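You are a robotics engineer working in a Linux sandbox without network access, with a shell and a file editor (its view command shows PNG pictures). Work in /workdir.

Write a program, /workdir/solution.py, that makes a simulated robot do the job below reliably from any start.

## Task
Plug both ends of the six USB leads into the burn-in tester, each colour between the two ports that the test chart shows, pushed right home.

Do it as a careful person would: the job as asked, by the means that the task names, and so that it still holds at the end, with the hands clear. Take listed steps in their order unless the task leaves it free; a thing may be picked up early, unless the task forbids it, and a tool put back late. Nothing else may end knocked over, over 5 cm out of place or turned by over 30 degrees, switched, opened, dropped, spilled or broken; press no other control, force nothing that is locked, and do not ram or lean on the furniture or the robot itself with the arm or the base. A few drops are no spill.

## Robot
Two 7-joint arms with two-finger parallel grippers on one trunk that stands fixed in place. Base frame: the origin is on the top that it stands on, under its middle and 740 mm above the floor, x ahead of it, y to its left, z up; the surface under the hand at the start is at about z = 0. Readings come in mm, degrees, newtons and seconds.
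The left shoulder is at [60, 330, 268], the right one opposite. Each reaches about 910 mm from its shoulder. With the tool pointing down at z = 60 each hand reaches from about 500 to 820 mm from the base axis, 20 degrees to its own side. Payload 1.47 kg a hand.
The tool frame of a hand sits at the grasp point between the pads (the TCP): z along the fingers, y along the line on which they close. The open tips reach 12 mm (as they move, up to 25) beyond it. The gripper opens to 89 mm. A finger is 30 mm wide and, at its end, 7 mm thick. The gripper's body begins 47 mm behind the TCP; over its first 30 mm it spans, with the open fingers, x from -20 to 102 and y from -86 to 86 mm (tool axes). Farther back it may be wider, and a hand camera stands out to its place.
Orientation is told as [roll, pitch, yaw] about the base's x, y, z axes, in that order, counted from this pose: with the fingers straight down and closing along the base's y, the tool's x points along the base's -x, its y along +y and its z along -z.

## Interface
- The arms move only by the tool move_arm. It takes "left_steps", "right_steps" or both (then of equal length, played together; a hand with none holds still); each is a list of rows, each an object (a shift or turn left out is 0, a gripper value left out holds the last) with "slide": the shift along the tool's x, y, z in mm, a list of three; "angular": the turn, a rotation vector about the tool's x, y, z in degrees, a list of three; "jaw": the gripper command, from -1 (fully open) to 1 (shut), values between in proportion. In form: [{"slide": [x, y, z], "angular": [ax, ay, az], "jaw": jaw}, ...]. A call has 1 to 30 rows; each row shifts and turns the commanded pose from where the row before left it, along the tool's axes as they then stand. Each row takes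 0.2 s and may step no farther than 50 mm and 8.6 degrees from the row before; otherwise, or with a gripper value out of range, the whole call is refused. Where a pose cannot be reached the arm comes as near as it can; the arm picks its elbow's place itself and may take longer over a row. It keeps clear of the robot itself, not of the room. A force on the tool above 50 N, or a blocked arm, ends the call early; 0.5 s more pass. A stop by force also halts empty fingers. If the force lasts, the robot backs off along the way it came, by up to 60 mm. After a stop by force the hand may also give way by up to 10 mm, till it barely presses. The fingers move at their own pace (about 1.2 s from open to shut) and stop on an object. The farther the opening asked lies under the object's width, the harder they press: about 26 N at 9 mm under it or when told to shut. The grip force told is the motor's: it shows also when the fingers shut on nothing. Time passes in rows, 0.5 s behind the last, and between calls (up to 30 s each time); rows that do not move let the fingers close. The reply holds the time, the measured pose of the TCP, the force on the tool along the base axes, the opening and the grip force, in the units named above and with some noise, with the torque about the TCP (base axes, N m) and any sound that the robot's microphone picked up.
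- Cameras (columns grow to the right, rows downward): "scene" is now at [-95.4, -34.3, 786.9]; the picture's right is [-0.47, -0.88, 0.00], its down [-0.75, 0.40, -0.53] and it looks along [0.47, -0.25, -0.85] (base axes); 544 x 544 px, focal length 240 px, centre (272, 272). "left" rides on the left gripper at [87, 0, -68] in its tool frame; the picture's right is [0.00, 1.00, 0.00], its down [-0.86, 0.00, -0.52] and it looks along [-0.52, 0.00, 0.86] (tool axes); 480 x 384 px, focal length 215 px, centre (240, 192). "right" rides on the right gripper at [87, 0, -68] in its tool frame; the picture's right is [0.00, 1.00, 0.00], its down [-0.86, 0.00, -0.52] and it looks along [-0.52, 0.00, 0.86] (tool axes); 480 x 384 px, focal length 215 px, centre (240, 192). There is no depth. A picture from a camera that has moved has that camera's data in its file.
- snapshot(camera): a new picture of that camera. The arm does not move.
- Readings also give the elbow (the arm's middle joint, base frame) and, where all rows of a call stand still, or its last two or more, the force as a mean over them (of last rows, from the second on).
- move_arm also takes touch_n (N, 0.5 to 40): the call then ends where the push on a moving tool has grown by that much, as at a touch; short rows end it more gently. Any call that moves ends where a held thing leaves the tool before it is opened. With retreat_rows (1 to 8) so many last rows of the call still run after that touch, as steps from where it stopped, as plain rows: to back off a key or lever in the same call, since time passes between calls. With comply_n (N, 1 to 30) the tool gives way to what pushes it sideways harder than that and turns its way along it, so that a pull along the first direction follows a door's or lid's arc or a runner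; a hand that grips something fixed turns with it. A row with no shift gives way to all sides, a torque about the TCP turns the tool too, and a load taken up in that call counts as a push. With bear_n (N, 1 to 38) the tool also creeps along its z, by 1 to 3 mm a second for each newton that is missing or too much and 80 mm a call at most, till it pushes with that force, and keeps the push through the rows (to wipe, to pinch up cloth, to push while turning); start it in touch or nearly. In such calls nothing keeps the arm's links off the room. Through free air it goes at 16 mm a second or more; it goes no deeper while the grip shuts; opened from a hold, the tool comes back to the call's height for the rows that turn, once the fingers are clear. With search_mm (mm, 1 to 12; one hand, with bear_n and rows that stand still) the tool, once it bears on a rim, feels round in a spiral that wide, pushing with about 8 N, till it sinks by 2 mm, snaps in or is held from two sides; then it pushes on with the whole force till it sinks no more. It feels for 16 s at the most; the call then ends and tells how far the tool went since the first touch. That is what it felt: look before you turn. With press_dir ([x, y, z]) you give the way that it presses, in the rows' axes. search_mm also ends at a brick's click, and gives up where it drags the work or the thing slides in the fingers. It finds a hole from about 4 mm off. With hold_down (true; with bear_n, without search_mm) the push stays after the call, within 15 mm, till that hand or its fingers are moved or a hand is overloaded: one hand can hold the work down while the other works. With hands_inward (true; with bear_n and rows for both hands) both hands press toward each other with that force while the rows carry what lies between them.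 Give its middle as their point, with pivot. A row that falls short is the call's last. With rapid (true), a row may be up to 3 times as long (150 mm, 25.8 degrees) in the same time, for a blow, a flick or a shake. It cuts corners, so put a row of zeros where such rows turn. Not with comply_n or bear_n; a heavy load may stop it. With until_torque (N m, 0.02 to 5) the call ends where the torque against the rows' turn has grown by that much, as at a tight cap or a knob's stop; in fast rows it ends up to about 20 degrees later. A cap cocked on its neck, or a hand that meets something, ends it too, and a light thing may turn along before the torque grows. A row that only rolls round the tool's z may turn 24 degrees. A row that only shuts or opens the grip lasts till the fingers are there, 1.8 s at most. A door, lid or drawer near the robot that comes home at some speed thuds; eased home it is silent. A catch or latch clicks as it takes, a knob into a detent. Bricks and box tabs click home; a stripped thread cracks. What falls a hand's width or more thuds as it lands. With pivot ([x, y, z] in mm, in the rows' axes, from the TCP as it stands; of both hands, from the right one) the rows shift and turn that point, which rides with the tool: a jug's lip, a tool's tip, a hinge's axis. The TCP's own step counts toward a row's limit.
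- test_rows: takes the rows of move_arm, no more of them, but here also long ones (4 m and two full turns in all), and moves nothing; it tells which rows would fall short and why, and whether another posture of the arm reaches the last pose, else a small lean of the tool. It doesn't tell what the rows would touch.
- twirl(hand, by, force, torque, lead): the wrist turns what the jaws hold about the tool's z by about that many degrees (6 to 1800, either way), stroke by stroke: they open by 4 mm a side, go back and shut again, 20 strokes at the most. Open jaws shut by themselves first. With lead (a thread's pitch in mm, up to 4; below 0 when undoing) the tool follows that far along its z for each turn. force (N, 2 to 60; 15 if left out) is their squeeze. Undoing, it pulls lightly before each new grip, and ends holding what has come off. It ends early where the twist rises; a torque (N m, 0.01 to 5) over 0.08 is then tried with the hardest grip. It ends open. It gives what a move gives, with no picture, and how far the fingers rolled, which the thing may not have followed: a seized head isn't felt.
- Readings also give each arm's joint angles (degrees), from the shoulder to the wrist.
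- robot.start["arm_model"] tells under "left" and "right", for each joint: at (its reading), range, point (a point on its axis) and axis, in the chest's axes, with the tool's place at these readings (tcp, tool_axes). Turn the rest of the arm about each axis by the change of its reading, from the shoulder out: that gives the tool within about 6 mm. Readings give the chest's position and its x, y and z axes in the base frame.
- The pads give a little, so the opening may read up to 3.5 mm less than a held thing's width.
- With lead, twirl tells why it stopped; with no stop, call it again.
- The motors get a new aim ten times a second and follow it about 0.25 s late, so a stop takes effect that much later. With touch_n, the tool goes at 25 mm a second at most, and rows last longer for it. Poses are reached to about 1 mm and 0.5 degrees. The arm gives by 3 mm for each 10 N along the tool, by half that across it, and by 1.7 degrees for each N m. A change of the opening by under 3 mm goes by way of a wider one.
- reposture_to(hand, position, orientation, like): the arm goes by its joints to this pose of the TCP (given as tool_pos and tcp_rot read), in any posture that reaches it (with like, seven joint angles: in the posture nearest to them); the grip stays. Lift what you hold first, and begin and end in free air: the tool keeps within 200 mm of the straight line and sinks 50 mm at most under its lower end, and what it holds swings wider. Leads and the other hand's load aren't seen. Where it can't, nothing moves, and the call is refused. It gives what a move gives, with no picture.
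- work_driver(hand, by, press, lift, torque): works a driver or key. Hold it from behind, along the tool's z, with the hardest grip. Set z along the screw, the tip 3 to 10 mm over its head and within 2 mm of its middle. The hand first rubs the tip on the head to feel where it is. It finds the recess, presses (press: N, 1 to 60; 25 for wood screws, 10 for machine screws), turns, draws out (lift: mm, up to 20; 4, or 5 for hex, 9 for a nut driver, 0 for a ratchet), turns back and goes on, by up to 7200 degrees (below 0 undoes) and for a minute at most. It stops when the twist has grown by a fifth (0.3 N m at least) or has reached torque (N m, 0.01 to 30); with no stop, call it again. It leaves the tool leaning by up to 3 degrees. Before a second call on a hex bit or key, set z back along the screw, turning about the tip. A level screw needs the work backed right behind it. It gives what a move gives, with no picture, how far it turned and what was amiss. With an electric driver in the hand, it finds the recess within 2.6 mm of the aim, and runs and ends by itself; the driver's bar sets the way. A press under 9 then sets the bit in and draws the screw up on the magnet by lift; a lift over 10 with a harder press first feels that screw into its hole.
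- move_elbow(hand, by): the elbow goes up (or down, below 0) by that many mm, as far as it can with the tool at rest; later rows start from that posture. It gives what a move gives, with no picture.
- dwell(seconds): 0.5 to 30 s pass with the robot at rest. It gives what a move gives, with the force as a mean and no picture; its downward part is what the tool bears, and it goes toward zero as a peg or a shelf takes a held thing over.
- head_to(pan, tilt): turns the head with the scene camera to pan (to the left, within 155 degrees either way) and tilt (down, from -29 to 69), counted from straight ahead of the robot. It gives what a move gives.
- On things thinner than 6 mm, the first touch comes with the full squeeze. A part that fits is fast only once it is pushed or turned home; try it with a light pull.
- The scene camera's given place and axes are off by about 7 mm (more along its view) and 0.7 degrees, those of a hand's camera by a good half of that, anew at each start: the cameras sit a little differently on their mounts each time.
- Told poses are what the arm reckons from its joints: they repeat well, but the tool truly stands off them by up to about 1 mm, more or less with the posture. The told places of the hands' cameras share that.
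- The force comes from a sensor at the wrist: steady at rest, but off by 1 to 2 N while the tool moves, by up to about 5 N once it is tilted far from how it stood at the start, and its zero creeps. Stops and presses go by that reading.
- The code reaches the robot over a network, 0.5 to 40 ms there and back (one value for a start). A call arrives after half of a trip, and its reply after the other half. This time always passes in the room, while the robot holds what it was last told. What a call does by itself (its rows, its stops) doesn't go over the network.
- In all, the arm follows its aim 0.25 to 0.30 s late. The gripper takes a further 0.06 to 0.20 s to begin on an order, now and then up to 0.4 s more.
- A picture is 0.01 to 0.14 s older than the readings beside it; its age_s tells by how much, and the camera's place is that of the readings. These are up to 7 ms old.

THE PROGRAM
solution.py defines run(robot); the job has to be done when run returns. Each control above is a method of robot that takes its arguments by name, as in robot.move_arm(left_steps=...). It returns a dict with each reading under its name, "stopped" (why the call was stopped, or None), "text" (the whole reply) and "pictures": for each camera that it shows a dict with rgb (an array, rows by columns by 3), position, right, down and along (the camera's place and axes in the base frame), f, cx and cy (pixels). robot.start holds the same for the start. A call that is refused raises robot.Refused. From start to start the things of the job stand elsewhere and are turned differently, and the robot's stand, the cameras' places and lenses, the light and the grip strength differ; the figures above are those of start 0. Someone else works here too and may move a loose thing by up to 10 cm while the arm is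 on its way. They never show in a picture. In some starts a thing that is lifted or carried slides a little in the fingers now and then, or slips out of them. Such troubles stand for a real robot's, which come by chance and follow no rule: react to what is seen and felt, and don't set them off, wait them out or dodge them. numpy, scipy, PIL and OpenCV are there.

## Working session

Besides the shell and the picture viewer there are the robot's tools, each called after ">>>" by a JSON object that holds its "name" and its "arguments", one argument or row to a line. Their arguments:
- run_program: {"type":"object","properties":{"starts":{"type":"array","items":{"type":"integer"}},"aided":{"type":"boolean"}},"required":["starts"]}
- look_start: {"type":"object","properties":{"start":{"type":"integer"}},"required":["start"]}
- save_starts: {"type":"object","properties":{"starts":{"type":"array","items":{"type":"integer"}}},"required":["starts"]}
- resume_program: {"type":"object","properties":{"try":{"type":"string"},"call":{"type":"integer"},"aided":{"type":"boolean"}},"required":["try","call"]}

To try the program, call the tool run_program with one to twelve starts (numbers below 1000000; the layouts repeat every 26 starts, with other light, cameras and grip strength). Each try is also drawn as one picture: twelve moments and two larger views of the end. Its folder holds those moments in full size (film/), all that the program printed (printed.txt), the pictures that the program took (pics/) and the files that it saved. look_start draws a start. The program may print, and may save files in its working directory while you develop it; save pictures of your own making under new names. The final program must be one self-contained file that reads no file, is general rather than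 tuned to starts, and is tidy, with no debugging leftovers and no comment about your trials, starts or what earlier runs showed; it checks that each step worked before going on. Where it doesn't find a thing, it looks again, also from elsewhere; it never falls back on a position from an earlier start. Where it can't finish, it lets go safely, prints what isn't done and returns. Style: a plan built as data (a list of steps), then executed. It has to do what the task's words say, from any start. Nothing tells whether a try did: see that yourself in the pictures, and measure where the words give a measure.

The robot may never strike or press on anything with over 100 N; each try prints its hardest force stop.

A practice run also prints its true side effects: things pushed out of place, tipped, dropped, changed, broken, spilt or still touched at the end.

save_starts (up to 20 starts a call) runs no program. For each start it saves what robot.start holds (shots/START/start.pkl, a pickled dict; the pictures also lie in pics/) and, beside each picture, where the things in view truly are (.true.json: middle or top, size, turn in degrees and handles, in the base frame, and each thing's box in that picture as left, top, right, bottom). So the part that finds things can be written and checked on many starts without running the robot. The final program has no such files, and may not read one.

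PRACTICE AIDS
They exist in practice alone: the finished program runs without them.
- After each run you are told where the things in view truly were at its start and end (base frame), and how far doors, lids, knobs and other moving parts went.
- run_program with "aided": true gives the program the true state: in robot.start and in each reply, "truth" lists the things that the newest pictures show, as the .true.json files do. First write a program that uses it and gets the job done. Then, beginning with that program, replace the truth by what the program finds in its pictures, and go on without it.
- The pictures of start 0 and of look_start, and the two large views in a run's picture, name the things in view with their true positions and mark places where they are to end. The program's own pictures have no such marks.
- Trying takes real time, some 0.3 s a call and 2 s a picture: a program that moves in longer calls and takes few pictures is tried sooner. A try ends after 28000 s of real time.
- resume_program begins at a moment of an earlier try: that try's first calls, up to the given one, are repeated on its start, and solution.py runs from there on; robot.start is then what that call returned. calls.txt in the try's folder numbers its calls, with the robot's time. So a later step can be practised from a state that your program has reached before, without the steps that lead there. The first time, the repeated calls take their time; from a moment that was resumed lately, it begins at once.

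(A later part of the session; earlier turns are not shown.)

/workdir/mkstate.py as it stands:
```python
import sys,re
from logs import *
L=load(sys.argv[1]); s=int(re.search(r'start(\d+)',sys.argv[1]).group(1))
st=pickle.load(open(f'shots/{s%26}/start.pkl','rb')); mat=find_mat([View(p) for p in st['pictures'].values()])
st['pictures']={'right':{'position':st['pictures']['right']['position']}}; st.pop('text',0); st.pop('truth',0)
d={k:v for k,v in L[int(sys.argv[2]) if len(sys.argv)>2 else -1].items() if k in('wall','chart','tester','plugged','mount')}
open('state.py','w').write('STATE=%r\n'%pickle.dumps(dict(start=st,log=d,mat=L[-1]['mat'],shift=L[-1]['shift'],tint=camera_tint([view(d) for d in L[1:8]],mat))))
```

```bash
cd /workdir && ./final.sh && grep -h lying runs/052*/notes.txt | cut -c1-220 | head -30; sed -n 1,420p solution.py
```

```text
unused []
undefined set() lines 2560 longest 157
white lying 0.61 0.3 [-0.9  0.4  2. ] t90 [ 0. -0.  1.]
black lying 0.64 0.36 [0.6 0.4 2. ] t90 [0. 0. 1.]
white lying 0.56 0.29 [1.  0.4 0.5] t90 [-0. -0.  1.]
black lying 0.58 0.36 [ 0.8 -0.3  2.2] t90 [-0. -0.  1.]
black lying 0.6 0.45 [3.2 0.2 1.3] t90 [-0. -0.  1.]
black lying 0.6 0.4 [0.6 0.1 1.5] t87 [-0.  0.  1.]
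black lying 0.56 0.37 [0.2 0.5 2.2] t87 [-0.  0.  1.]
white lying 0.66 0.34 [ 0.2 -0.2  1.9] t94 [ 0. -0.  1.]
black lying 0.66 0.41 None [-0.  0.  1.]
white lying 0.6 0.33 [0.4 0.7 0.9] t90 [-0. -0.  1.]
black lying 0.69 0.39 [-0.4  0.4  2.4] t90 [-0.  0.  1.]
white lying 0.55 0.27 [0.8 0.5 1.2] t88 [-0. -0.  1.]
black lying 0.64 0.38 [-0.1  0.2  2.3] t90 [-0.  0.  1.]
black lying 0.65 0.39 [0.5 0.5 2.4] t90 [-0. -0.  1.]
white lying 0.55 0.27 [1.4 0.1 1.2] t90 [-0.  0.  1.]
black lying 0.55 0.36 None [-0.  0.  1.]
white lying 0.55 0.28 [0.5 0.7 2.1] t90 [-0. -0.  1.]
black lying 0.63 0.39 [0.6 0.1 2.5] t90 [-0.  0.  1.]
white lying 0.58 0.29 [ 0.6 -0.1  1.2] t88 [-0.  0.  1.]
black lying 0.64 0.37 [-0.2  0.   2.1] t90 [ 0. -0.  1.]
"""Plugs the six USB leads into the burn-in tester as the test chart shows.

The right arm does the work. Lengths are in mm, in the base frame unless said otherwise.
"""
from contextlib import suppress
from copy import copy
from dataclasses import dataclass, field, replace
from functools import cache
from itertools import product

import cv2
import numpy as np
from scipy import ndimage, sparse
from scipy.optimize import least_squares, linear_sum_assignment
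from scipy.sparse.csgraph import dijkstra
from scipy.spatial.distance import cdist
from scipy.spatial.transform import Rotation

cv2.setNumThreads(1)

X, Y, Z = np.eye(3)
COLOURS = ("red", "yellow", "green", "blue", "white", "black")


@dataclass(frozen=True)
class Kind:
    """One of a lead's two plugs, and the row of ports that takes it."""
    name: str
    body: tuple    # length, width, thickness of the moulding
    shell: tuple   # the same of the metal end
    row: float     # the row's place across the tester
    labels: str


WIDE = Kind("wide", (23.0, 16.0, 8.4), (12.0, 12.0, 4.5), 24.0, "123456")
SLIM = Kind("slim", (22.0, 12.3, 7.0), (7.0, 8.3, 2.6), -24.0, "ABCDEF")
CABLE_RADIUS = 2.0
TESTER_SIZE = np.array([240.0, 120.0, 50.0])
PORT_PITCH = 38.0
PORT_COLUMNS = (np.arange(6) - 2.5) * PORT_PITCH
CHART_SIZE = (420.0, 305.0)
CHART_LEAN = 30.0
MAT_SIZE = np.array([340.0, 570.0])
FINGER_REACH = 25.7        # of the nearly shut fingers, beyond the TCP
FINGER_HALF_WIDTH = 15.0
CAMERA_PLACE = np.array([86.3, 0.0, -66.4])    # in the tool frame
CAMERA_AXES = np.array([[0.0, -0.857, -0.515], [1.0, 0.0, 0.0], [0.0, -0.515, 0.857]])


class Trouble(Exception):
    """A step did not work out; the text says why."""


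class NoWay(Trouble):
    """The arm has no room for a move, and has not begun it."""


class FellShort(Trouble):
    """The arm came only near to a pose, without touching anything."""


class Caught(Trouble):
    """A lead does not come along."""


class Unplugged(Trouble):
    """A plug is not in the port into which it was pushed."""

    def __init__(self, work):
        super().__init__(f"a {work.colour} plug is not in its port")
        self.work = work


# ---------------------------------------------------------------- geometry

def unit(v):
    v = np.asarray(v, float)
    return v / np.maximum(np.linalg.norm(v, axis=-1, keepdims=True), 1e-9)


def norm(v):
    return np.linalg.norm(v, axis=-1)


def turn(axis, degrees):
    return Rotation.from_rotvec(np.asarray(axis) * np.radians(degrees)).as_matrix()


def rotvec(matrix):
    return Rotation.from_matrix(matrix).as_rotvec()


def heading(v):
    return float(np.degrees(np.arctan2(v[1], v[0])))


def toward(degrees):
    return np.array([np.cos(np.radians(degrees)), np.sin(np.radians(degrees)), 0.0])


def wrap(degrees):
    return (degrees + 180.0) % 360.0 - 180.0


def box_distance(points, low, high):
    """Signed distance from points to an axis-aligned box."""
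    d = np.maximum(np.asarray(low) - points, points - np.asarray(high))
    return norm(np.maximum(d, 0)) + np.minimum(d.max(-1), 0)


class Pose:
    """A frame: its origin p and its axes, the columns of R."""

    def __init__(self, p=(0, 0, 0), R=np.eye(3)):
        self.p, self.R = np.array(p, float), np.array(R, float)

    def __matmul__(self, other):
        return Pose(self.out(other.p), self.R @ other.R)

    def out(self, points):
        return np.asarray(points, float) @ self.R.T + self.p

    def into(self, points):
        return (np.asarray(points, float) - self.p) @ self.R

    def inverse(self):
        return Pose(-self.p @ self.R, self.R.T)

    def shifted(self, by):
        return Pose(self.p + by, self.R)

    def nudged(self, six):
        """Shifted (mm) and turned (degrees) along its own axes."""
        return self @ Pose(six[:3], Rotation.from_rotvec(np.radians(six[3:])).as_matrix())

    def gap(self, other):
        """Distance (mm) and angle (degrees) to another pose."""
        return float(norm(other.p - self.p)), float(np.degrees(norm(rotvec(self.R.T @ other.R))))

    def part_way(self, other, part):
        return Pose(self.p + part * (other.p - self.p), self.R @ Rotation.from_rotvec(part * rotvec(self.R.T @ other.R)).as_matrix())

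    def steps_to(self, other, mm, degrees):
        """Evenly spaced poses on the straight way to another pose, ending with it."""
        far, angle = self.gap(other)
        count = max(1, int(np.ceil(max(far / mm, angle / degrees))))
        return [self.part_way(other, k / count) for k in range(1, count)] + [other]


def subdivide(start, waypoints, mm, degrees):
    poses = [start]
    for pose in waypoints:
        poses += poses[-1].steps_to(pose, mm, degrees)
    return poses[1:]


def hand_axes(facing, lean=0.0):
    """Tool axes with the camera's side, and the tips by `lean` degrees, toward the heading `facing`."""
    return turn(Z, facing) @ turn(Y, -lean) @ np.diag([1.0, -1.0, -1.0])


def sight(target, distance, facing, slant, aside=0.0):
    """A tool pose whose camera sees a target clear of the fingers, slanting from the vertical toward `facing`."""
    axes = hand_axes(facing, slant + 15)
    return Pose(target - distance * hand_axes(facing, slant)[:, 2] + axes @ (aside * Y - CAMERA_PLACE), axes)


class View:
    """A picture with the pose of its camera (x right, y down, z along the sight)."""

    def __init__(self, picture, shift=np.zeros(3), mount=np.zeros(6)):
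        self.rgb = np.asarray(picture["rgb"], np.float32)
        self.f, self.centre = picture["f"], np.array([picture["cx"], picture["cy"]]) - 0.5
        axes = np.column_stack([picture["right"], picture["down"], picture["along"]])
        self.told = Pose(picture["position"] + shift, Rotation.from_matrix(axes).as_matrix())
        self.pose = self.told.nudged(mount)
        self.free = np.ones(self.rgb.shape[:2], np.float32)    # 0 where the hand hides the scene

    def project(self, points):
        local = self.pose.into(points)
        return self.centre + self.f * local[..., :2] / np.maximum(local[..., 2:], 1.0)

    def ray(self, pixels):
        flat = (np.asarray(pixels, float) - self.centre) / self.f
        return unit(np.concatenate([flat, np.ones_like(flat[..., :1])], -1) @ self.pose.R.T)

    def sample(self, points, image=None):
        """The picture's (or a like-sized image's) values at a 2-D array of points."""
        pixels = np.clip(self.project(points), -99, 9999).astype(np.float32)
        return cv2.remap(self.rgb if image is None else image, pixels, None, cv2.INTER_LINEAR)

    def shows(self, points):
        return self.sample(points, self.free) > 0.99


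def grid(xs, ys, z=0.0):
    """Points laid out as an image: columns along xs, rows along ys."""
    x, y = np.meshgrid(xs, ys)
    return np.dstack([x, y, np.full_like(x, z, dtype=float)])


# ---------------------------------------------------------------- the arm's shape and the room

# Balls that cover the arm: link, the joint they are measured from, offset with all joints at zero, radius.
ARM_BALLS = (
    (1, 1, (0, -10, 0), 52), (1, 1, (0, 35, 0), 52), (2, 1, (0, 85, 0), 52), (2, 1, (0, 85, 70), 48),
    (2, 1, (0, 55, 140), 52), (2, 1, (0, 0, 180), 52), (3, 1, (15, 0, 240), 50), (3, 3, (0, 15, 0), 50),
    (3, 3, (0, -35, 0), 50), (4, 3, (0, -88, 0), 48), (4, 3, (-35, -88, 60), 45), (4, 3, (-70, -70, 120), 52),
    (4, 3, (-77, -10, 140), 52), (5, 3, (-77, 0, 200), 46), (5, 5, (0, -35, -75), 50), (5, 5, (0, -55, 0), 42),
    (6, 5, (0, 5, 0), 45), (6, 5, (-76, 0, -20), 44), (6, 5, (-76, 0, 40), 42), (6, 5, (-76, 0, 90), 42))
SHOULDER_BALLS, WRIST_BALLS = slice(0, 7), slice(14, None)
FINGER_BALLS, FINGER_BALL_RADIUS = 12, 8
HANGING = 250.0    # from the TCP down to the part of a held lead that can catch on things


def hand_balls(opening):
    """Rows of centre (tool frame), radius and wanted margin of balls that cover the hand; the fingers come last."""
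    half = opening / 2
    balls = [(0, 0, -112, 40, 4), (60, 0, -100, 12, 4)]
    for s in (-1, 1):
        balls += [(0, s * 20, -68, 23, 4), (0, s * (38 + 0.7 * half), -57, 19, 4), (0, s * (36 + 0.7 * half), -82, 20, 4),
                  (87, s * 8, -62, 17, 5), (87, s * 8, -76, 17, 5), (6, s * (half + 13), -32, 13, 2), (-6, s * (half + 13), -32, 13, 2)]
    for s in (-1, 1):
        for t in (-1, 1):
            balls += [(t * 12, s * (half + 3.5), 22.5, 4, 1), (t * 9, s * (half + 7), 4, 8, 1), (t * 9, s * (half + 7), -13, 8, 1)]
    return np.array(balls, float)


# Space left to the workplace on the left, from the mat's middle: near and far x, least y, height.
NEIGHBOURS = ((-48, 162, 311, 30), (-36, 160, 318, 58), (40, 160, 318, 88), (-140, 400, 328, 30), (-140, 400, 400, 85))


@dataclass
class Room:
    """What the arm has to keep clear of, as far as it has been seen."""
    mat: np.ndarray          # middle of the work mat
    floor: float = 0.0       # nothing goes lower
    chart: Pose = None       # x along its foot, y up its face
    tester: Pose = None      # middle of its top, x along the rows, y toward the numbers
    plugged: list = field(default_factory=list)    # places of the filled ports on the tester
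    other_arm: tuple = None  # centres and radii of its balls, while it is near
    shy: bool = False        # in passing, the hand also keeps clear of the leads

    @property
    def wall_y(self):
        return self.mat[1] - 347

    def distance(self, points):
        """From points to the nearest thing that stands on the bench or beside it."""
        x, y, _ = np.moveaxis(points, -1, 0)
        found = [y - self.wall_y, min(self.mat[1] + 500, 270) - y]
        found += [box_distance(points - self.mat, (near, right, -50), (far, 900, top)) for near, far, right, top in NEIGHBOURS]
        if self.chart is not None:
            local = self.chart.into(points)
            found.append(box_distance(local, (-CHART_SIZE[0] / 2, -99, -130), (CHART_SIZE[0] / 2, CHART_SIZE[1] + 5, 0)))
            found.append(box_distance(local, (-900, -99, -130), (self.chart.p[1] - self.mat[1] - 357, CHART_SIZE[1] + 5, 15)))
            found.append(self.chart.p[0] + 215 - x)
        if self.tester is not None:
            local = self.tester.into(points)
            found.append(box_distance(local, TESTER_SIZE * (-0.5, -0.5, -2), TESTER_SIZE * (0.5, 0.5, 0)))
            found += [box_distance(local, (u - 8, v - 4, -9), (u + 8, v + 4, 27)) for u, v in self.plugged]
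        return np.minimum.reduce(found + [self.loop_distance(points)] if self.shy else found)

    def loop_distance(self, points):
        """From points to the space in which the plugged leads arch."""
        columns = [u for u, _ in self.plugged]
        if self.tester is None or not columns:
            return np.full(points.shape[:-1], np.inf)
        return box_distance(self.tester.into(points), (min(columns) - 25, -50, -300), (max(columns) + 25, 50, 135))

    def takes_hand(self, pose, opening):
        """Whether the hand by itself has room at a pose."""
        balls = hand_balls(opening)
        return (self.distance(pose.out(balls[:, :3])) >= balls[:, 3] + balls[:, 4]).all()


class Kinematics:
    """An arm's model. Postures are rows of seven angles in radians."""

    def __init__(self, start, side):
        model, chest = start["arm_model"][side], np.array(start["chest position"])
        self.limits = np.radians(model["range"]).T
        self._set(np.array(model["point"]) + chest, unit(model["axis"]), np.array(model["tcp"]) + chest,
                  Rotation.from_matrix(np.array(model["tool_axes"]).T).as_matrix())
        p, R, points, axes, _ = self.forward(-np.radians([model["at"]]))
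        self._set(points[0], axes[0], p[0], R[0])
        self.base, self.mirror = self.points[0] * (1, 1, 0), np.array([1, 1 if side == "right" else -1, 1])
        self.random = np.random.default_rng(0)

    def _set(self, points, axes, tcp, tool_axes):
        self.points, self.axes, self.tcp, self.tool_axes = points, axes, tcp, tool_axes
        self.skews = [np.cross(np.eye(3), a) for a in axes]

    def forward(self, q):
        """The tool's place and axes, the joints' points and axes, and each link's motion."""
        R, t = np.tile(np.eye(3), (len(q), 1, 1)), np.zeros((len(q), 3))
        sin, versin = np.sin(q)[..., None, None], 1 - np.cos(q)[..., None, None]
        points, axes, links = [], [], []
        for i, K in enumerate(self.skews):
            points.append(R @ self.points[i] + t)
            axes.append(R @ self.axes[i])
            R = R @ (np.eye(3) + sin[:, i] * K + versin[:, i] * (K @ K))
            t = points[-1] - R @ self.points[i]
            links.append((R, t))
        return R @ self.tcp + t, R @ self.tool_axes, np.stack(points, 1), np.stack(axes, 1), links

    def pose(self, q):
        p, R = self.forward(q[None])[:2]
        return Pose(p[0], R[0])

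    def solve(self, q, pose, rounds):
        """Moves postures to a pose by the least joint motion, as the arm does; also gives how far each stays off."""
        for k in range(rounds + 1):
            p, R, points, axes, _ = self.forward(q)
            error = np.hstack([(pose.p - p) / 300, rotvec(pose.R @ R.transpose(0, 2, 1))])
            if k == rounds:
                return q, norm(error) * 300
            Jt = np.concatenate([np.cross(axes, p[:, None] - points) / 300, axes], 2)
            step = (Jt @ np.linalg.solve(Jt.transpose(0, 2, 1) @ Jt + 2e-4 * np.eye(6), error[..., None]))[..., 0]
            q = np.clip(q + step / np.maximum(1, norm(step) / 0.7)[:, None], *self.limits)

    def solve_from(self, shapes, pose):
        """Like `solve`, from rough postures whose first and last joints are yet to be turned toward the pose."""
        q = shapes.copy()
        start, goal = (self.forward(q)[0] - self.base).T, (pose.p - self.base).T
        q[:, 0] = (np.arctan2(goal[1], goal[0]) - np.arctan2(start[1], start[0])) * self.mirror[1]
        _, R, _, axes, _ = self.forward(q)
        q[:, 6] = (rotvec(pose.R @ R.transpose(0, 2, 1)) * axes[:, 6]).sum(1)
        return self.solve(q, pose, 14)

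    def postures(self, pose, near, count):
        """Different postures that reach a pose, elbow up."""
        seeds = self.random.uniform(np.radians([-100, -60, -100, 60, -170, -70, -170]),
                                    np.radians([100, 60, 100, 170, 170, 120, 170]), (count, 7))
        seeds[0] = near
        seeds[1:8] = near + self.random.normal(0, 0.4, (7, 7))
        q, miss = self.solve(np.clip(seeds, *self.limits), pose, 22)
        q = q[(miss < 0.5) & (np.abs(q[:, :3]) < np.radians([115, 85, 115])).all(1) & (self.slack(q) > 4)]
        return q[np.unique(np.round(q / 0.12), axis=0, return_index=True)[1]]

    def reaches(self, poses, room, opening, count=16):
        """For each of many poses, a quick estimate of the most room that a posture has there."""
        best = np.full(len(poses), -99.0)
        index = np.repeat([i for i, pose in enumerate(poses) if room.takes_hand(pose, opening)], count).astype(int)
        if len(index):
            targets = Pose([poses[i].p for i in index], [poses[i].R for i in index])
            q = np.radians([(0, 10, bend, 140, roll, 30 if abs(roll) < 90 else -30, 0) for bend in (-45, -10, 10, 45) for roll in (-140, -30, 30, 140)])
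            q, miss = self.solve_from(np.tile(q, (len(index) // count, 1)), targets)
            np.maximum.at(best, index, np.where(miss < 0.5, np.minimum(self.clearance(q, room, opening), self.slack(q) - 6), -99))
        return best

    def balls(self, q, opening):
        """The centres, for each posture, and the radii of the balls that cover arm and hand."""
        p, R, _, _, links = self.forward(q)
        hand = hand_balls(opening)
        arm = [links[link - 1][0] @ (self.points[joint] + self.mirror * offset) + links[link - 1][1] for link, joint, offset, _ in ARM_BALLS]
        centres = np.concatenate([np.stack(arm, 1), hand[:, :3] @ R.transpose(0, 2, 1) + p[:, None]], 1)
        return centres, np.r_[[ball[3] for ball in ARM_BALLS], hand[:, 3]]

    def clearance(self, q, room, opening):
        """How much room each posture has left beyond the wanted margins (below 0: too little)."""
        centres, radii = self.balls(q, opening)
        padded = radii + np.r_[[0] * 4, [14] * (len(ARM_BALLS) - 7), [6] * 3, hand_balls(opening)[:, 4]]
        outer, outer_radii = centres[:, WRIST_BALLS], radii[WRIST_BALLS]
        column = np.dstack([outer[..., :2] - self.base[:2], np.maximum(outer[..., 2] - self.points[0][2], 0)])
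        among = norm(outer[:, :, None] - centres[:, None, SHOULDER_BALLS]) - radii[SHOULDER_BALLS]
        above = centres[..., 2] - room.floor - padded
        found = [room.distance(centres) - padded,
                 above - 25 if room.shy else above[:, :-FINGER_BALLS],
                 norm(column) - outer_radii - 64,
                 among.min(2) - outer_radii - 32,
                 box_distance(centres, (-110, -25, 0), (-25, 25, 900)) - padded - 10,
                 box_distance(centres, (-60, -45, 0), (45, 45, 130)) - padded - 5]
        if room.other_arm is not None:
            between = cdist(centres.reshape(-1, 3), room.other_arm[0]).reshape(*centres.shape[:2], -1) - room.other_arm[1] - padded[:, None]
            between[:, :14] -= np.repeat((14, 20, 4), (4, 6, 4))[:, None]
            between[:, :2] *= 10    # the shoulder cannot give way: it fits or not
            between[:, -FINGER_BALLS:] += 20 * (room.other_arm[1] <= FINGER_BALL_RADIUS)
            found.append(between.min(2) - (8 if room.shy else 0))
        return np.minimum.reduce([d.min(1) for d in found])

    def swivel(self, q):
        """How far the elbow stands out to the side."""
        points = self.forward(q)[2] - self.base
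        return np.abs((points[:, 3] * unit(np.cross(points[:, 5], Z))).sum(1))

    def slack(self, q):
        """Degrees to the nearest joint limit."""
        return np.degrees(np.minimum(q - self.limits[0], self.limits[1] - q).min(-1))

    def follow(self, q, start, legs, opening):
        """Plays a way from each of some postures. Gives the last postures and a grade: below 0 it fails.

        A leg of the way is a list of poses and the room as it will be by then.
        """
        q, grade = q.copy(), np.full(len(q), 30.0)
        for waypoints, room in legs:
            alive = np.flatnonzero(grade >= 0)
            if not len(alive):
                break
            trail, marks = [q[alive]], [grade[alive]]
            for start in subdivide(start, waypoints, 30, 8):
                reached, miss = self.solve(trail[-1], start, 2)
                marks += [30 - 15 * miss, 38 - np.degrees(np.abs(reached - trail[-1]).max(1)), self.slack(reached) - 4]
                trail.append(reached)
            clear = self.clearance(np.concatenate(trail[1:]), room, opening).reshape(-1, len(alive)).min(0)
            q[alive], grade[alive] = trail[-1], np.minimum.reduce([*marks, np.minimum(3 * clear, 8 + clear)])
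        return q, grade

    def route(self, start, goal, room, opening, detour, berth):
        """Postures that lead from one posture to another through free air, the tool staying high; or None.

        A lead that hangs from the tool gives the plugged ones so wide a berth.
        """
        ends = np.array([start, goal])
        places, axes = self.forward(ends)[:2]
        margins, flattest = self.clearance(ends, room, opening) - 1, max(-0.2, axes[:, 2, 2].max() + 0.1)
        low, high = (min(0, places[:, 0].min() - 40), -np.inf, places[:, 2].min() - 40), max(545, places[:, 2].max() + 5)
        end_berths = room.loop_distance(places - HANGING * Z) - 12
```

>>> {"name": "run_program", "arguments": {
  "starts": [416,418,419,420,425,426,427,430,431,435,438,439]
}}

```text
start 416: the program ran to its end; ended at 1319 s after 718 calls; force stops 0; side effects: none; picture: runs/053_start416/film.png
truly, at the start (base frame, mm): red usb lead middle [333.0, -276.0, 2.0]; red wide plug middle [476.0, -279.0, 4.0], turned -91.0 degrees; yellow usb lead middle [441.0, -594.0, 2.0]; yellow wide plug middle [578.0, -554.0, 4.0], turned -74.0 degrees; yellow slim plug middle [307.0, -633.0, 4.0], turned -74.0 degrees; green usb lead middle [303.0, -37.0, 2.0]; green wide plug middle [431.0, -99.0, 4.0], turned -116.0 degrees; green slim plug middle [177.0, 23.0, 4.0], turned -116.0 degrees; blue usb lead middle [310.0, -527.0, 2.0]; blue wide plug middle [443.0, -478.0, 4.0], turned -70.0 degrees; white usb lead middle [319.0, -139.0, 2.0]; white wide plug middle [460.0, -161.0, 4.0], turned -99.0 degrees; black usb lead middle [309.0, -385.0, 2.0]; black wide plug middle [443.0, -339.0, 5.0], turned -71.0 degrees; plug-in lamp holder middle [445.0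, -1.0, 39.0], turned -90.0 degrees; heat guard middle [375.0, -1.0, 24.0], turned -90.0 degrees
truly, at the end (base frame, mm): red usb lead middle [362.0, -290.0, 127.0]; red wide plug middle [368.0, -239.0, 57.0], turned -92.0 degrees; red slim plug middle [317.0, -313.0, 58.0], turned -92.0 degrees; yellow usb lead middle [360.0, -256.0, 127.0]; yellow wide plug middle [367.0, -277.0, 57.0], turned -93.0 degrees; yellow slim plug middle [320.0, -237.0, 58.0], turned -94.0 degrees; green usb lead middle [350.0, -356.0, 133.0]; green wide plug middle [365.0, -315.0, 57.0], turned -92.0 degrees; green slim plug middle [314.0, -389.0, 58.0], turned -90.0 degrees; blue usb lead middle [361.0, -305.0, 126.0]; blue wide plug middle [364.0, -353.0, 57.0], turned -93.0 degrees; blue slim plug middle [318.0, -274.0, 58.0], turned -93.0 degrees; white usb lead middle [347.0, -412.0, 135.0]; white wide plug middle [362.0, -391.0, 57.0], turned -92.0 degrees; white slim plug middle [312.0, -427.0, 58.0], turned -91.0 degrees; black usb lead middle [360.0, -367.0, 123.0]

start 418: the program ran to its end; ended at 1403 s after 778 calls; force stops 0; side effects: none; picture: runs/053_start418/film.png
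truly, at the start (base frame, mm): red usb lead middle [384.0, -17.0, 2.0]; red wide plug middle [526.0, -16.0, 4.0], turned -89.0 degrees; red slim plug middle [244.0, -18.0, 4.0], turned -89.0 degrees; yellow usb lead middle [302.0, -399.0, 2.0]; yellow wide plug middle [441.0, -421.0, 4.0], turned -95.0 degrees; green usb lead middle [389.0, 91.0, 2.0]; green wide plug middle [531.0, 98.0, 4.0], turned -87.0 degrees; blue usb lead middle [377.0, -440.0, 2.0]; blue wide plug middle [519.0, -437.0, 4.0], turned -89.0 degrees; blue slim plug middle [237.0, -442.0, 4.0], turned -89.0 degrees; white usb lead middle [285.0, -40.0, 4.0]; white wide plug middle [406.0, 31.0, 4.0], turned -55.0 degrees; black usb lead middle [358.0, -391.0, 4.0]; black wide plug middle [499.0, -374.0, 4.0], turned -84.0 degrees; small round bulb middle [515.0, 149.0, 44.0], turned -90.0 degrees; plug-in lamp holder middle [445.0, 149.0, 39.0], turned -90.0 degrees
truly, at the end (base frame, mm): red usb lead middle [438.0, -171.0, 88.0]; red wide plug middle [457.0, -112.0, 57.0], turned -104.0 degrees; red slim plug middle [392.0, -175.0, 58.0], turned -106.0 degrees; yellow usb lead middle [444.0, -123.0, 133.0]; yellow wide plug middle [448.0, -149.0, 57.0], turned -103.0 degrees; yellow slim plug middle [410.0, -101.0, 58.0], turned -105.0 degrees; green usb lead middle [423.0, -226.0, 130.0]; green wide plug middle [439.0, -186.0, 57.0], turned -104.0 degrees; green slim plug middle [375.0, -249.0, 58.0], turned -103.0 degrees; blue usb lead middle [433.0, -179.0, 129.0]; blue wide plug middle [431.0, -223.0, 57.0], turned -104.0 degrees; blue slim plug middle [401.0, -137.0, 58.0], turned -104.0 degrees; white usb lead middle [406.0, -278.0, 133.0]; white wide plug middle [422.0,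 -260.0, 57.0], turned -103.0 degrees; white slim plug middle [366.0, -286.0, 58.0], turned -102.0 degrees; black usb lead middle [413.0, -237.0, 84.0]
blue lead: bring the slim plug within reach: the arm was stopped (stopped in row 11 (right hand): the held thing left the tool; the commanded pose is now the measured one)

start 419: the program did not end by itself; ended at 796 s after 463 calls; force stops 0; side effects: the physics blew up; lt yellow lead is still touched; lt green lead is still touched; lt blue lead is still touched; lt white lead is still touched; lt black lead is still touched; picture: runs/053_start419/film.png
truly, at the start (base frame, mm): red usb lead middle [374.0, -229.0, 2.0]; red wide plug middle [510.0, -271.0, 5.0], turned -105.0 degrees; red slim plug middle [241.0, -194.0, 4.0], turned -98.0 degrees; yellow usb lead middle [330.0, -510.0, 2.0]; yellow wide plug middle [458.0, -574.0, 4.0], turned -117.0 degrees; green usb lead middle [263.0, -88.0, 2.0]; green wide plug middle [405.0, -100.0, 4.0], turned -95.0 degrees; blue usb lead middle [511.0, -612.0, 2.0]; blue wide plug middle [653.0, -605.0, 4.0], turned -87.0 degrees; blue slim plug middle [372.0, -620.0, 4.0], turned -87.0 degrees; white usb lead middle [301.0, -225.0, 4.0]; white wide plug middle [443.0, -215.0, 4.0], turned -85.0 degrees; black usb lead middle [388.0, -490.0, 3.0]; black wide plug middle [530.0, -481.0, 4.0], turned -87.0 degrees; black slim plug middle [249.0, -498.0, 4.0], turned -88.0 degrees; small round bulb middle [515.0, -1.0, 44.0], turned -90.0 degrees
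black lead: pick it up: the arm was stopped (stopped in row 1: the simulation cannot go on; the commanded pose is now the measured one)

start 420: the program ran to its end; ended at 1949 s after 1113 calls; force stops 0; side effects: none; picture: runs/053_start420/film.png
truly, at the start (base frame, mm): red usb lead middle [269.0, -394.0, 2.0]; red wide plug middle [408.0, -364.0, 4.0], turned -78.0 degrees; red slim plug middle [133.0, -424.0, 4.0], turned -78.0 degrees; yellow usb lead middle [227.0, -697.0, 3.0]; yellow wide plug middle [369.0, -682.0, 4.0], turned -86.0 degrees; yellow slim plug middle [89.0, -717.0, 4.0], turned -82.0 degrees; green usb lead middle [220.0, -172.0, 2.0]; green wide plug middle [363.0, -174.0, 4.0], turned -91.0 degrees; green slim plug middle [81.0, -171.0, 4.0], turned -91.0 degrees; blue usb lead middle [189.0, -693.0, 2.0]; blue wide plug middle [320.0, -746.0, 4.0], turned -108.0 degrees; blue slim plug middle [59.0, -647.0, 4.0], turned -100.0 degrees; white usb lead middle [178.0, -242.0, 2.0]; white wide plug middle [320.0, -235.0, 4.0], turned -87.0 degrees; white slim plug middle [38.0, -250.0, 4.0], turned -87.0 degrees; black usb lead middle [284.0, -563.0, 2.0]
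truly, at the end (base frame, mm): red usb lead middle [274.0, -405.0, 127.0]; red wide plug middle [280.0, -353.0, 57.0], turned -91.0 degrees; red slim plug middle [229.0, -428.0, 58.0], turned -91.0 degrees; yellow usb lead middle [270.0, -367.0, 133.0]; yellow wide plug middle [279.0, -391.0, 57.0], turned -91.0 degrees; yellow slim plug middle [231.0, -351.0, 58.0], turned -93.0 degrees; green usb lead middle [266.0, -471.0, 131.0]; green wide plug middle [277.0, -429.0, 57.0], turned -91.0 degrees; green slim plug middle [226.0, -504.0, 58.0], turned -90.0 degrees; blue usb lead middle [272.0, -419.0, 127.0]; blue slim plug middle [230.0, -389.0, 58.0], turned -92.0 degrees; white usb lead middle [264.0, -506.0, 129.0]; white wide plug middle [275.0, -505.0, 57.0], turned 88.0 degrees; white slim plug middle [225.0, -542.0, 58.0], turned -93.0 degrees; black usb lead middle [260.0, -471.0, 77.0]; black wide plug middle [273.0, -542.0, 57.0], turned 88.0 degrees
green lead: pick it up: the arm has no room for it
red lead: bring the slim plug within reach: the arm fell short of its way
red lead: bring the slim plug within reach: the arm fell short of its way

start 425: the program ran to its end; ended at 1577 s after 889 calls; force stops 0; side effects: none; picture: runs/053_start425/film.png
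truly, at the start (base frame, mm): red usb lead middle [302.0, -106.0, 2.0]; red wide plug middle [442.0, -80.0, 4.0], turned -80.0 degrees; red slim plug middle [165.0, -131.0, 4.0], turned -80.0 degrees; yellow usb lead middle [278.0, -405.0, 4.0]; yellow wide plug middle [408.0, -347.0, 4.0], turned -69.0 degrees; green usb lead middle [294.0, 66.0, 2.0]; green wide plug middle [431.0, 103.0, 4.0], turned -75.0 degrees; green slim plug middle [159.0, 29.0, 4.0], turned -75.0 degrees; blue usb lead middle [311.0, -402.0, 2.0]; blue wide plug middle [451.0, -424.0, 4.0], turned -93.0 degrees; white usb lead middle [463.0, 17.0, 2.0]; white wide plug middle [604.0, 37.0, 4.0], turned -82.0 degrees; white slim plug middle [325.0, -3.0, 4.0], turned -82.0 degrees; black usb lead middle [307.0, -289.0, 2.0]; black wide plug middle [443.0, -248.0, 4.0], turned -73.0 degrees; black slim plug middle [174.0, -329.0, 4.0], turned -74.0 degrees
truly, at the end (base frame, mm): red usb lead middle [311.0, -114.0, 126.0]; red wide plug middle [314.0, -72.0, 57.0], turned -93.0 degrees; red slim plug middle [261.0, -146.0, 58.0], turned -93.0 degrees; yellow usb lead middle [309.0, -85.0, 126.0]; yellow wide plug middle [312.0, -110.0, 57.0], turned -94.0 degrees; yellow slim plug middle [265.0, -69.0, 58.0], turned -94.0 degrees; green usb lead middle [312.0, -194.0, 84.0]; green wide plug middle [309.0, -148.0, 57.0], turned -93.0 degrees; green slim plug middle [257.0, -222.0, 58.0], turned -92.0 degrees; blue usb lead middle [306.0, -144.0, 126.0]; blue wide plug middle [307.0, -186.0, 57.0], turned -93.0 degrees; blue slim plug middle [263.0, -107.0, 58.0], turned -94.0 degrees; white usb lead middle [303.0, -246.0, 95.0]; white wide plug middle [305.0, -224.0, 57.0], turned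 -92.0 degrees; white slim plug middle [255.0, -260.0, 58.0], turned -91.0 degrees; black usb lead middle [302.0, -208.0, 86.0]

start 426: the program ran to its end; ended at 1163 s after 663 calls; force stops 0; side effects: none; picture: runs/053_start426/film.png
truly, at the start (base frame, mm): red usb lead middle [326.0, -16.0, 2.0]; red wide plug middle [468.0, -19.0, 4.0], turned -88.0 degrees; red slim plug middle [189.0, 4.0, 4.0], turned -101.0 degrees; yellow usb lead middle [300.0, -389.0, 2.0]; yellow wide plug middle [442.0, -397.0, 4.0], turned -94.0 degrees; green usb lead middle [350.0, 65.0, 2.0]; green wide plug middle [492.0, 79.0, 4.0], turned -84.0 degrees; green slim plug middle [211.0, 51.0, 4.0], turned -84.0 degrees; blue usb lead middle [382.0, -434.0, 2.0]; blue wide plug middle [525.0, -435.0, 4.0], turned -90.0 degrees; white usb lead middle [393.0, -6.0, 3.0]; white wide plug middle [535.0, 1.0, 4.0], turned -90.0 degrees; white slim plug middle [258.0, -35.0, 4.0], turned -71.0 degrees; black usb lead middle [443.0, -379.0, 2.0]; black wide plug middle [584.0, -394.0, 4.0], turned -96.0 degrees; black slim plug middle [304.0, -365.0, 4.0], turned -96.0 degrees
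truly, at the end (base frame, mm): red usb lead middle [332.0, -131.0, 126.0]; red wide plug middle [310.0, -95.0, 57.0], turned -57.0 degrees; red slim plug middle [311.0, -185.0, 58.0], turned -56.0 degrees; yellow usb lead middle [314.0, -108.0, 127.0]; yellow wide plug middle [331.0, -127.0, 57.0], turned -58.0 degrees; yellow slim plug middle [269.0, -121.0, 58.0], turned -58.0 degrees; green usb lead middle [368.0, -200.0, 131.0]; green wide plug middle [352.0, -159.0, 57.0], turned -58.0 degrees; green slim plug middle [353.0, -249.0, 58.0], turned -55.0 degrees; blue usb lead middle [341.0, -153.0, 127.0]; blue wide plug middle [373.0, -191.0, 57.0], turned -58.0 degrees; blue slim plug middle [290.0, -153.0, 58.0], turned -58.0 degrees; white usb lead middle [394.0, -246.0, 135.0]; white wide plug middle [393.0, -222.0, 57.0], turned -56.0 degrees; white slim plug middle [374.0, -280.0, 58.0], turned -56.0 degrees; black usb lead middle [382.0, -216.0, 125.0]

start 427: the program ran to its end; ended at 1407 s after 792 calls; force stops 0; side effects: none; picture: runs/053_start427/film.png
truly, at the start (base frame, mm): red usb lead middle [384.0, -83.0, 2.0]; red wide plug middle [527.0, -83.0, 4.0], turned -90.0 degrees; red slim plug middle [245.0, -83.0, 4.0], turned -89.0 degrees; yellow usb lead middle [437.0, -478.0, 2.0]; yellow wide plug middle [580.0, -478.0, 4.0], turned -90.0 degrees; yellow slim plug middle [298.0, -478.0, 4.0], turned -90.0 degrees; green usb lead middle [399.0, 33.0, 2.0]; green wide plug middle [541.0, 34.0, 4.0], turned -90.0 degrees; green slim plug middle [259.0, 33.0, 4.0], turned -90.0 degrees; blue usb lead middle [342.0, -505.0, 2.0]; blue wide plug middle [485.0, -509.0, 4.0], turned -92.0 degrees; white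 usb lead middle [263.0, -113.0, 4.0]; white wide plug middle [359.0, -18.0, 4.0], turned -30.0 degrees; black usb lead middle [389.0, -421.0, 2.0]; black wide plug middle [531.0, -405.0, 4.0], turned -84.0 degrees; black slim plug middle [251.0, -437.0, 4.0], turned -84.0 degrees
truly, at the end (base frame, mm): red usb lead middle [434.0, -197.0, 131.0]; red wide plug middle [461.0, -162.0, 57.0], turned -112.0 degrees; red slim plug middle [386.0, -213.0, 58.0], turned -112.0 degrees; yellow usb lead middle [449.0, -173.0, 132.0]; yellow wide plug middle [446.0, -197.0, 57.0], turned -113.0 degrees; yellow slim plug middle [416.0, -143.0, 58.0], turned -114.0 degrees; green usb lead middle [407.0, -267.0, 130.0]; green wide plug middle [431.0, -232.0, 57.0], turned -115.0 degrees; green slim plug middle [357.0, -283.0, 58.0], turned -112.0 degrees; blue usb lead middle [419.0, -224.0, 132.0]; blue wide plug middle [416.0, -267.0, 57.0], turned -113.0 degrees; blue slim plug middle [401.0, -178.0, 58.0], turned -114.0 degrees; white usb lead middle [385.0, -320.0, 132.0]; white wide plug middle [401.0, -302.0, 57.0], turned -113.0 degrees; white slim plug middle [341.0, -318.0, 58.0], turned -111.0 degrees; black usb lead middle [396.0, -279.0, 84.0]
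red lead: push the wide plug home: the wide plug slipped out

start 430: the program ran to its end; ended at 1483 s after 828 calls; force stops 0; side effects: none; picture: runs/053_start430/film.png
truly, at the start (base frame, mm): red usb lead middle [335.0, -251.0, 2.0]; red wide plug middle [477.0, -255.0, 5.0], turned -91.0 degrees; red slim plug middle [195.0, -247.0, 4.0], turned -92.0 degrees; yellow usb lead middle [339.0, -544.0, 2.0]; yellow wide plug middle [482.0, -543.0, 4.0], turned -90.0 degrees; yellow slim plug middle [200.0, -545.0, 4.0], turned -90.0 degrees; green usb lead middle [396.0, -72.0, 2.0]; green wide plug middle [539.0, -73.0, 4.0], turned -91.0 degrees; green slim plug middle [257.0, -70.0, 4.0], turned -91.0 degrees; blue usb lead middle [227.0, -623.0, 2.0]; blue wide plug middle [369.0, -613.0, 4.0], turned -86.0 degrees; blue slim plug middle [88.0, -633.0, 4.0], turned -86.0 degrees; white usb lead middle [396.0, -121.0, 2.0]; white wide plug middle [539.0, -116.0, 4.0], turned -88.0 degrees; white slim plug middle [257.0, -126.0, 4.0], turned -88.0 degrees; black usb lead middle [333.0, -411.0, 2.0]
truly, at the end (base frame, mm): red usb lead middle [380.0, -282.0, 130.0]; red wide plug middle [396.0, -243.0, 57.0], turned -101.0 degrees; red slim plug middle [332.0, -306.0, 58.0], turned -102.0 degrees; yellow usb lead middle [381.0, -260.0, 134.0]; yellow wide plug middle [387.0, -280.0, 57.0], turned -102.0 degrees; yellow slim plug middle [349.0, -232.0, 58.0], turned -104.0 degrees; green usb lead middle [362.0, -360.0, 129.0]; green wide plug middle [379.0, -317.0, 57.0], turned -101.0 degrees; green slim plug middle [315.0, -380.0, 58.0], turned -101.0 degrees; blue usb lead middle [380.0, -308.0, 126.0]; blue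 wide plug middle [371.0, -354.0, 57.0], turned -104.0 degrees; blue slim plug middle [340.0, -269.0, 58.0], turned -104.0 degrees; white usb lead middle [344.0, -408.0, 134.0]; white wide plug middle [362.0, -391.0, 57.0], turned -101.0 degrees; white slim plug middle [306.0, -418.0, 58.0], turned -101.0 degrees; black usb lead middle [356.0, -379.0, 131.0]
black lead: pick it up: the arm has no room for it

start 431: the program ran to its end; ended at 1580 s after 901 calls; force stops 0; side effects: none; picture: runs/053_start431/film.png
truly, at the start (base frame, mm): red usb lead middle [250.0, -293.0, 2.0]; red wide plug middle [384.0, -342.0, 4.0], turned -110.0 degrees; red slim plug middle [119.0, -245.0, 4.0], turned -110.0 degrees; yellow wide plug middle [284.0, -541.0, 5.0], turned -75.0 degrees; green usb lead middle [218.0, -54.0, 2.0]; green wide plug middle [356.0, -90.0, 4.0], turned -105.0 degrees; blue usb lead middle [265.0, -572.0, 3.0]; blue wide plug middle [404.0, -596.0, 4.0], turned -102.0 degrees; white usb lead middle [252.0, -213.0, 2.0]; white wide plug middle [388.0, -253.0, 4.0], turned -105.0 degrees; white slim plug middle [118.0, -173.0, 4.0], turned -106.0 degrees; black usb lead middle [214.0, -458.0, 2.0]; black wide plug middle [348.0, -505.0, 4.0], turned -109.0 degrees; test chart middle [569.0, -349.0, 133.0], turned -89.0 degrees; small round bulb middle [415.0, -1.0, 44.0], turned -90.0 degrees; plug-in lamp holder middle [345.0, -1.0, 39.0], turned -90.0 degrees
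truly, at the end (base frame, mm): red usb lead middle [285.0, -284.0, 129.0]; red wide plug middle [293.0, -236.0, 57.0], turned -88.0 degrees; red slim plug middle [248.0, -314.0, 58.0], turned -86.0 degrees; yellow usb lead middle [285.0, -253.0, 132.0]; yellow wide plug middle [295.0, -274.0, 57.0], turned -88.0 degrees; yellow slim plug middle [245.0, -238.0, 58.0], turned -88.0 degrees; green usb lead middle [300.0, -357.0, 117.0]; green wide plug middle [296.0, -312.0, 57.0], turned -87.0 degrees; green slim plug middle [251.0, -390.0, 58.0], turned -86.0 degrees; blue usb lead middle [289.0, -303.0, 127.0]; blue wide plug middle [298.0, -350.0, 57.0], turned -88.0 degrees; blue slim plug middle [246.0, -275.0, 58.0], turned -90.0 degrees; white usb lead middle [286.0, -404.0, 134.0]; white wide plug middle [300.0, -388.0, 57.0], turned -88.0 degrees; white slim plug middle [253.0, -428.0, 58.0], turned -87.0 degrees; black usb lead middle [291.0, -379.0, 86.0]

start 435: the program ran to its end; ended at 3294 s after 1885 calls; force stops 0; side effects: none; picture: runs/053_start435/film.png
truly, at the start (base frame, mm): red usb lead middle [319.0, -332.0, 2.0]; red wide plug middle [461.0, -333.0, 5.0], turned -90.0 degrees; red slim plug middle [180.0, -332.0, 4.0], turned -90.0 degrees; yellow usb lead middle [390.0, -614.0, 2.0]; yellow wide plug middle [532.0, -606.0, 4.0], turned -87.0 degrees; yellow slim plug middle [250.0, -621.0, 4.0], turned -87.0 degrees; green usb lead middle [272.0, -210.0, 3.0]; green wide plug middle [414.0, -207.0, 5.0], turned -90.0 degrees; green slim plug middle [132.0, -215.0, 4.0], turned -88.0 degrees; blue usb lead middle [281.0, -593.0, 2.0]; blue wide plug middle [423.0, -579.0, 4.0], turned -84.0 degrees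; blue slim plug middle [142.0, -606.0, 4.0], turned -84.0 degrees; white usb lead middle [318.0, -223.0, 2.0]; white wide plug middle [447.0, -162.0, 4.0], turned -65.0 degrees; white slim plug middle [192.0, -282.0, 4.0], turned -65.0 degrees; black usb lead middle [345.0, -448.0, 2.0]
truly, at the end (base frame, mm): red usb lead middle [391.0, -370.0, 113.0]; red wide plug middle [398.0, -319.0, 57.0], turned -97.0 degrees; red slim plug middle [339.0, -387.0, 58.0], turned -97.0 degrees; yellow usb lead middle [391.0, -300.0, 93.0]; yellow wide plug middle [392.0, -356.0, 57.0], turned -97.0 degrees; yellow slim plug middle [350.0, -311.0, 58.0], turned 84.0 degrees; green usb lead middle [369.0, -454.0, 78.0]; green wide plug middle [387.0, -394.0, 57.0], turned -100.0 degrees; green slim plug middle [328.0, -462.0, 58.0], turned -101.0 degrees; blue usb lead middle [390.0, -381.0, 119.0]; blue wide plug middle [381.0, -432.0, 57.0], turned -100.0 degrees; blue slim plug middle [345.0, -349.0, 58.0], turned -100.0 degrees; white usb lead middle [390.0, -197.0, 10.0]; white wide plug middle [441.0, -280.0, 9.0], turned 151.0 degrees; white slim plug middle [294.0, -192.0, 6.0], turned -129.0 degrees; black usb lead middle [369.0, -438.0, 110.0]
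white lead: push the slim plug home: the slim plug turned in the fingers
black lead: get the tester out of the way: there is no place for the tester
black lead: get the tester out of the way: there is no place for the tester
yellow lead: push the slim plug home: the slim plug turned in the fingers
white lead: pick it up: the slim plug is at the other end
yellow lead: pick it up: the slim plug is at the other end
red lead: get the tester out of the way: there is no place for the tester
red lead: get the tester out of the way: there is no place for the tester
white lead: take the hanging wide plug: the fingers missed the wide plug
white lead: take the hanging wide plug: the arm has no room for it
white lead: take the hanging wide plug: the arm has no room for it
black lead: get the tester out of the way: there is no place for the tester
black lead: get the tester out of the way: there is no place for the tester
yellow lead: push the wide plug home: the wide plug does not go in
yellow lead: push the wide plug home: the wide plug does not go in
yellow lead: take the slim plug back: the arm has no room for it
yellow lead: unplug it: the arm has no room for it
white lead: push the wide plug home: the wide plug does not go in
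white lead: push the wide plug home: the wide plug does not go in
white lead: push the wide plug home: the wide plug does not go in
white lead: bring the slim plug within reach: the arm has no room for it
white lead: bring the slim plug within reach: the arm has no room for it
white lead: bring the slim plug within reach: the arm has no room for it
white lead: bring the slim plug within reach: the arm has no room for it
Not done: the white lead is not plugged in at both ends.

start 438: the program ran to its end; ended at 1303 s after 763 calls; force stops 0; side effects: none; picture: runs/053_start438/film.png
truly, at the start (base frame, mm): red usb lead middle [251.0, -225.0, 2.0]; red wide plug middle [392.0, -207.0, 4.0], turned -83.0 degrees; red slim plug middle [113.0, -243.0, 4.0], turned -83.0 degrees; yellow usb lead middle [269.0, -546.0, 2.0]; yellow wide plug middle [399.0, -605.0, 4.0], turned -114.0 degrees; yellow slim plug middle [142.0, -489.0, 4.0], turned -114.0 degrees; green usb lead middle [333.0, -114.0, 2.0]; green wide plug middle [474.0, -137.0, 4.0], turned -99.0 degrees; green slim plug middle [195.0, -92.0, 4.0], turned -99.0 degrees; blue usb lead middle [308.0, -691.0, 2.0]; blue wide plug middle [450.0, -701.0, 4.0], turned -94.0 degrees; blue slim plug middle [168.0, -681.0, 4.0], turned -94.0 degrees; white usb lead middle [385.0, -184.0, 2.0]; white wide plug middle [525.0, -210.0, 4.0], turned -100.0 degrees; white slim plug middle [248.0, -159.0, 4.0], turned -100.0 degrees; black usb lead middle [244.0, -593.0, 4.0]
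truly, at the end (base frame, mm): red usb lead middle [367.0, -369.0, 87.0]; red wide plug middle [406.0, -325.0, 57.0], turned -121.0 degrees; red slim plug middle [326.0, -367.0, 58.0], turned -123.0 degrees; yellow usb lead middle [398.0, -328.0, 129.0]; yellow wide plug middle [387.0, -358.0, 57.0], turned -120.0 degrees; yellow slim plug middle [364.0, -300.0, 58.0], turned -120.0 degrees; green usb lead middle [338.0, -419.0, 132.0]; green wide plug middle [368.0, -391.0, 57.0], turned -120.0 degrees; green slim plug middle [288.0, -432.0, 58.0], turned -119.0 degrees; blue usb lead middle [367.0, -386.0, 128.0]; blue wide plug middle [349.0, -424.0, 57.0], turned -120.0 degrees; blue slim plug middle [345.0, -334.0, 58.0], turned -121.0 degrees; white usb lead middle [311.0, -469.0, 133.0]; white wide plug middle [330.0, -457.0, 57.0], turned -120.0 degrees; white slim plug middle [269.0, -465.0, 58.0], turned -120.0 degrees; black usb lead middle [328.0, -448.0, 128.0]
yellow lead: pick it up: the arm has no room for it

start 439: the program ran to its end; ended at 1112 s after 632 calls; force stops 0; side effects: none; picture: runs/053_start439/film.png
truly, at the start (base frame, mm): red usb lead middle [349.0, -142.0, 2.0]; red wide plug middle [490.0, -118.0, 4.0], turned -80.0 degrees; red slim plug middle [212.0, -166.0, 4.0], turned -80.0 degrees; yellow usb lead middle [303.0, -467.0, 4.0]; yellow wide plug middle [433.0, -511.0, 4.0], turned -93.0 degrees; green usb lead middle [439.0, 1.0, 2.0]; green wide plug middle [582.0, 6.0, 4.0], turned -88.0 degrees; green slim plug middle [300.0, -3.0, 4.0], turned -88.0 degrees; blue usb lead middle [387.0, -530.0, 2.0]; blue wide plug middle [529.0, -529.0, 4.0], turned -90.0 degrees; white usb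 lead middle [361.0, -56.0, 2.0]; white wide plug middle [504.0, -61.0, 4.0], turned -92.0 degrees; white slim plug middle [222.0, -51.0, 4.0], turned -92.0 degrees; black usb lead middle [291.0, -444.0, 2.0]; black wide plug middle [434.0, -451.0, 4.0], turned -100.0 degrees; plug-in lamp holder middle [445.0, 49.0, 39.0], turned -90.0 degrees
truly, at the end (base frame, mm): red usb lead middle [385.0, -254.0, 83.0]; red wide plug middle [380.0, -194.0, 57.0], turned -74.0 degrees; red slim plug middle [357.0, -281.0, 58.0], turned -76.0 degrees; yellow usb lead middle [376.0, -205.0, 130.0]; yellow wide plug middle [392.0, -230.0, 57.0], turned -74.0 degrees; yellow slim plug middle [334.0, -208.0, 58.0], turned -73.0 degrees; green usb lead middle [408.0, -308.0, 131.0]; green wide plug middle [403.0, -266.0, 57.0], turned -72.0 degrees; green slim plug middle [379.0, -353.0, 58.0], turned -73.0 degrees; blue usb lead middle [394.0, -262.0, 129.0]; blue wide plug middle [414.0, -303.0, 57.0], turned -75.0 degrees; blue slim plug middle [345.0, -244.0, 58.0], turned -73.0 degrees; white usb lead middle [421.0, -364.0, 134.0]; white wide plug middle [425.0, -339.0, 57.0], turned -73.0 degrees; white slim plug middle [389.0, -389.0, 58.0], turned -73.0 degrees; black usb lead middle [413.0, -320.0, 93.0]
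```

```bash
cd /workdir && tail -25 runs/053_start419/calls.txt | cut -c1-260; ls runs/053_start419/pics | tail -12; ls runs/053_start419; cat ends2.py
```

```text
435 759.3 s move_arm
436 759.4 s snapshot
437 761.3 s move_arm
438 761.4 s snapshot
439 763.3 s move_arm
440 763.4 s snapshot
441 767.9 s move_arm
442 771.1 s move_arm
443 771.1 s snapshot
444 773.0 s move_arm
445 773.1 s snapshot
446 774.8 s move_arm
447 774.9 s snapshot
448 778.3 s move_arm
449 779.9 s reposture_to
450 781.3 s reposture_to
451 782.7 s reposture_to
452 784.1 s reposture_to
453 785.5 s reposture_to
454 787.5 s move_arm
455 789.1 s move_arm
456 791.4 s move_arm
457 792.2 s move_arm
458 793.4 s move_arm
459 795.6 s move_arm
489_right.json
489_right.png
491_right.json
491_right.png
493_right.json
493_right.png
496_right.json
496_right.png
498_right.json
498_right.png
500_right.json
500_right.png
calls.txt
film
film.png
pics
printed.txt
solution.py
import sys,glob,cv2,numpy as np
ims=[]
for run in sorted(r for a in sys.argv[1:] for r in glob.glob('runs/%s*'%a)):
    for f in sorted(glob.glob(run+'/pics/*_right.png'),key=lambda f:int(f.split('/')[-1].split('_')[0]))[-3:-1]:
        im=cv2.resize(cv2.imread(f)[0:260,100:380],(330,306),interpolation=cv2.INTER_CUBIC).astype(float); im=(im*210/np.percentile(im,97)).clip(0,255).astype(np.uint8)
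        cv2.putText(im,run[5:],(3,14),0,.5,(255,0,255),1); ims.append(im)
while len(ims)%6: ims.append(ims[0]*0)
cv2.imwrite('tmp/a.png',np.vstack([np.hstack(ims[i:i+6]) for i in range(0,len(ims),6)]))
```

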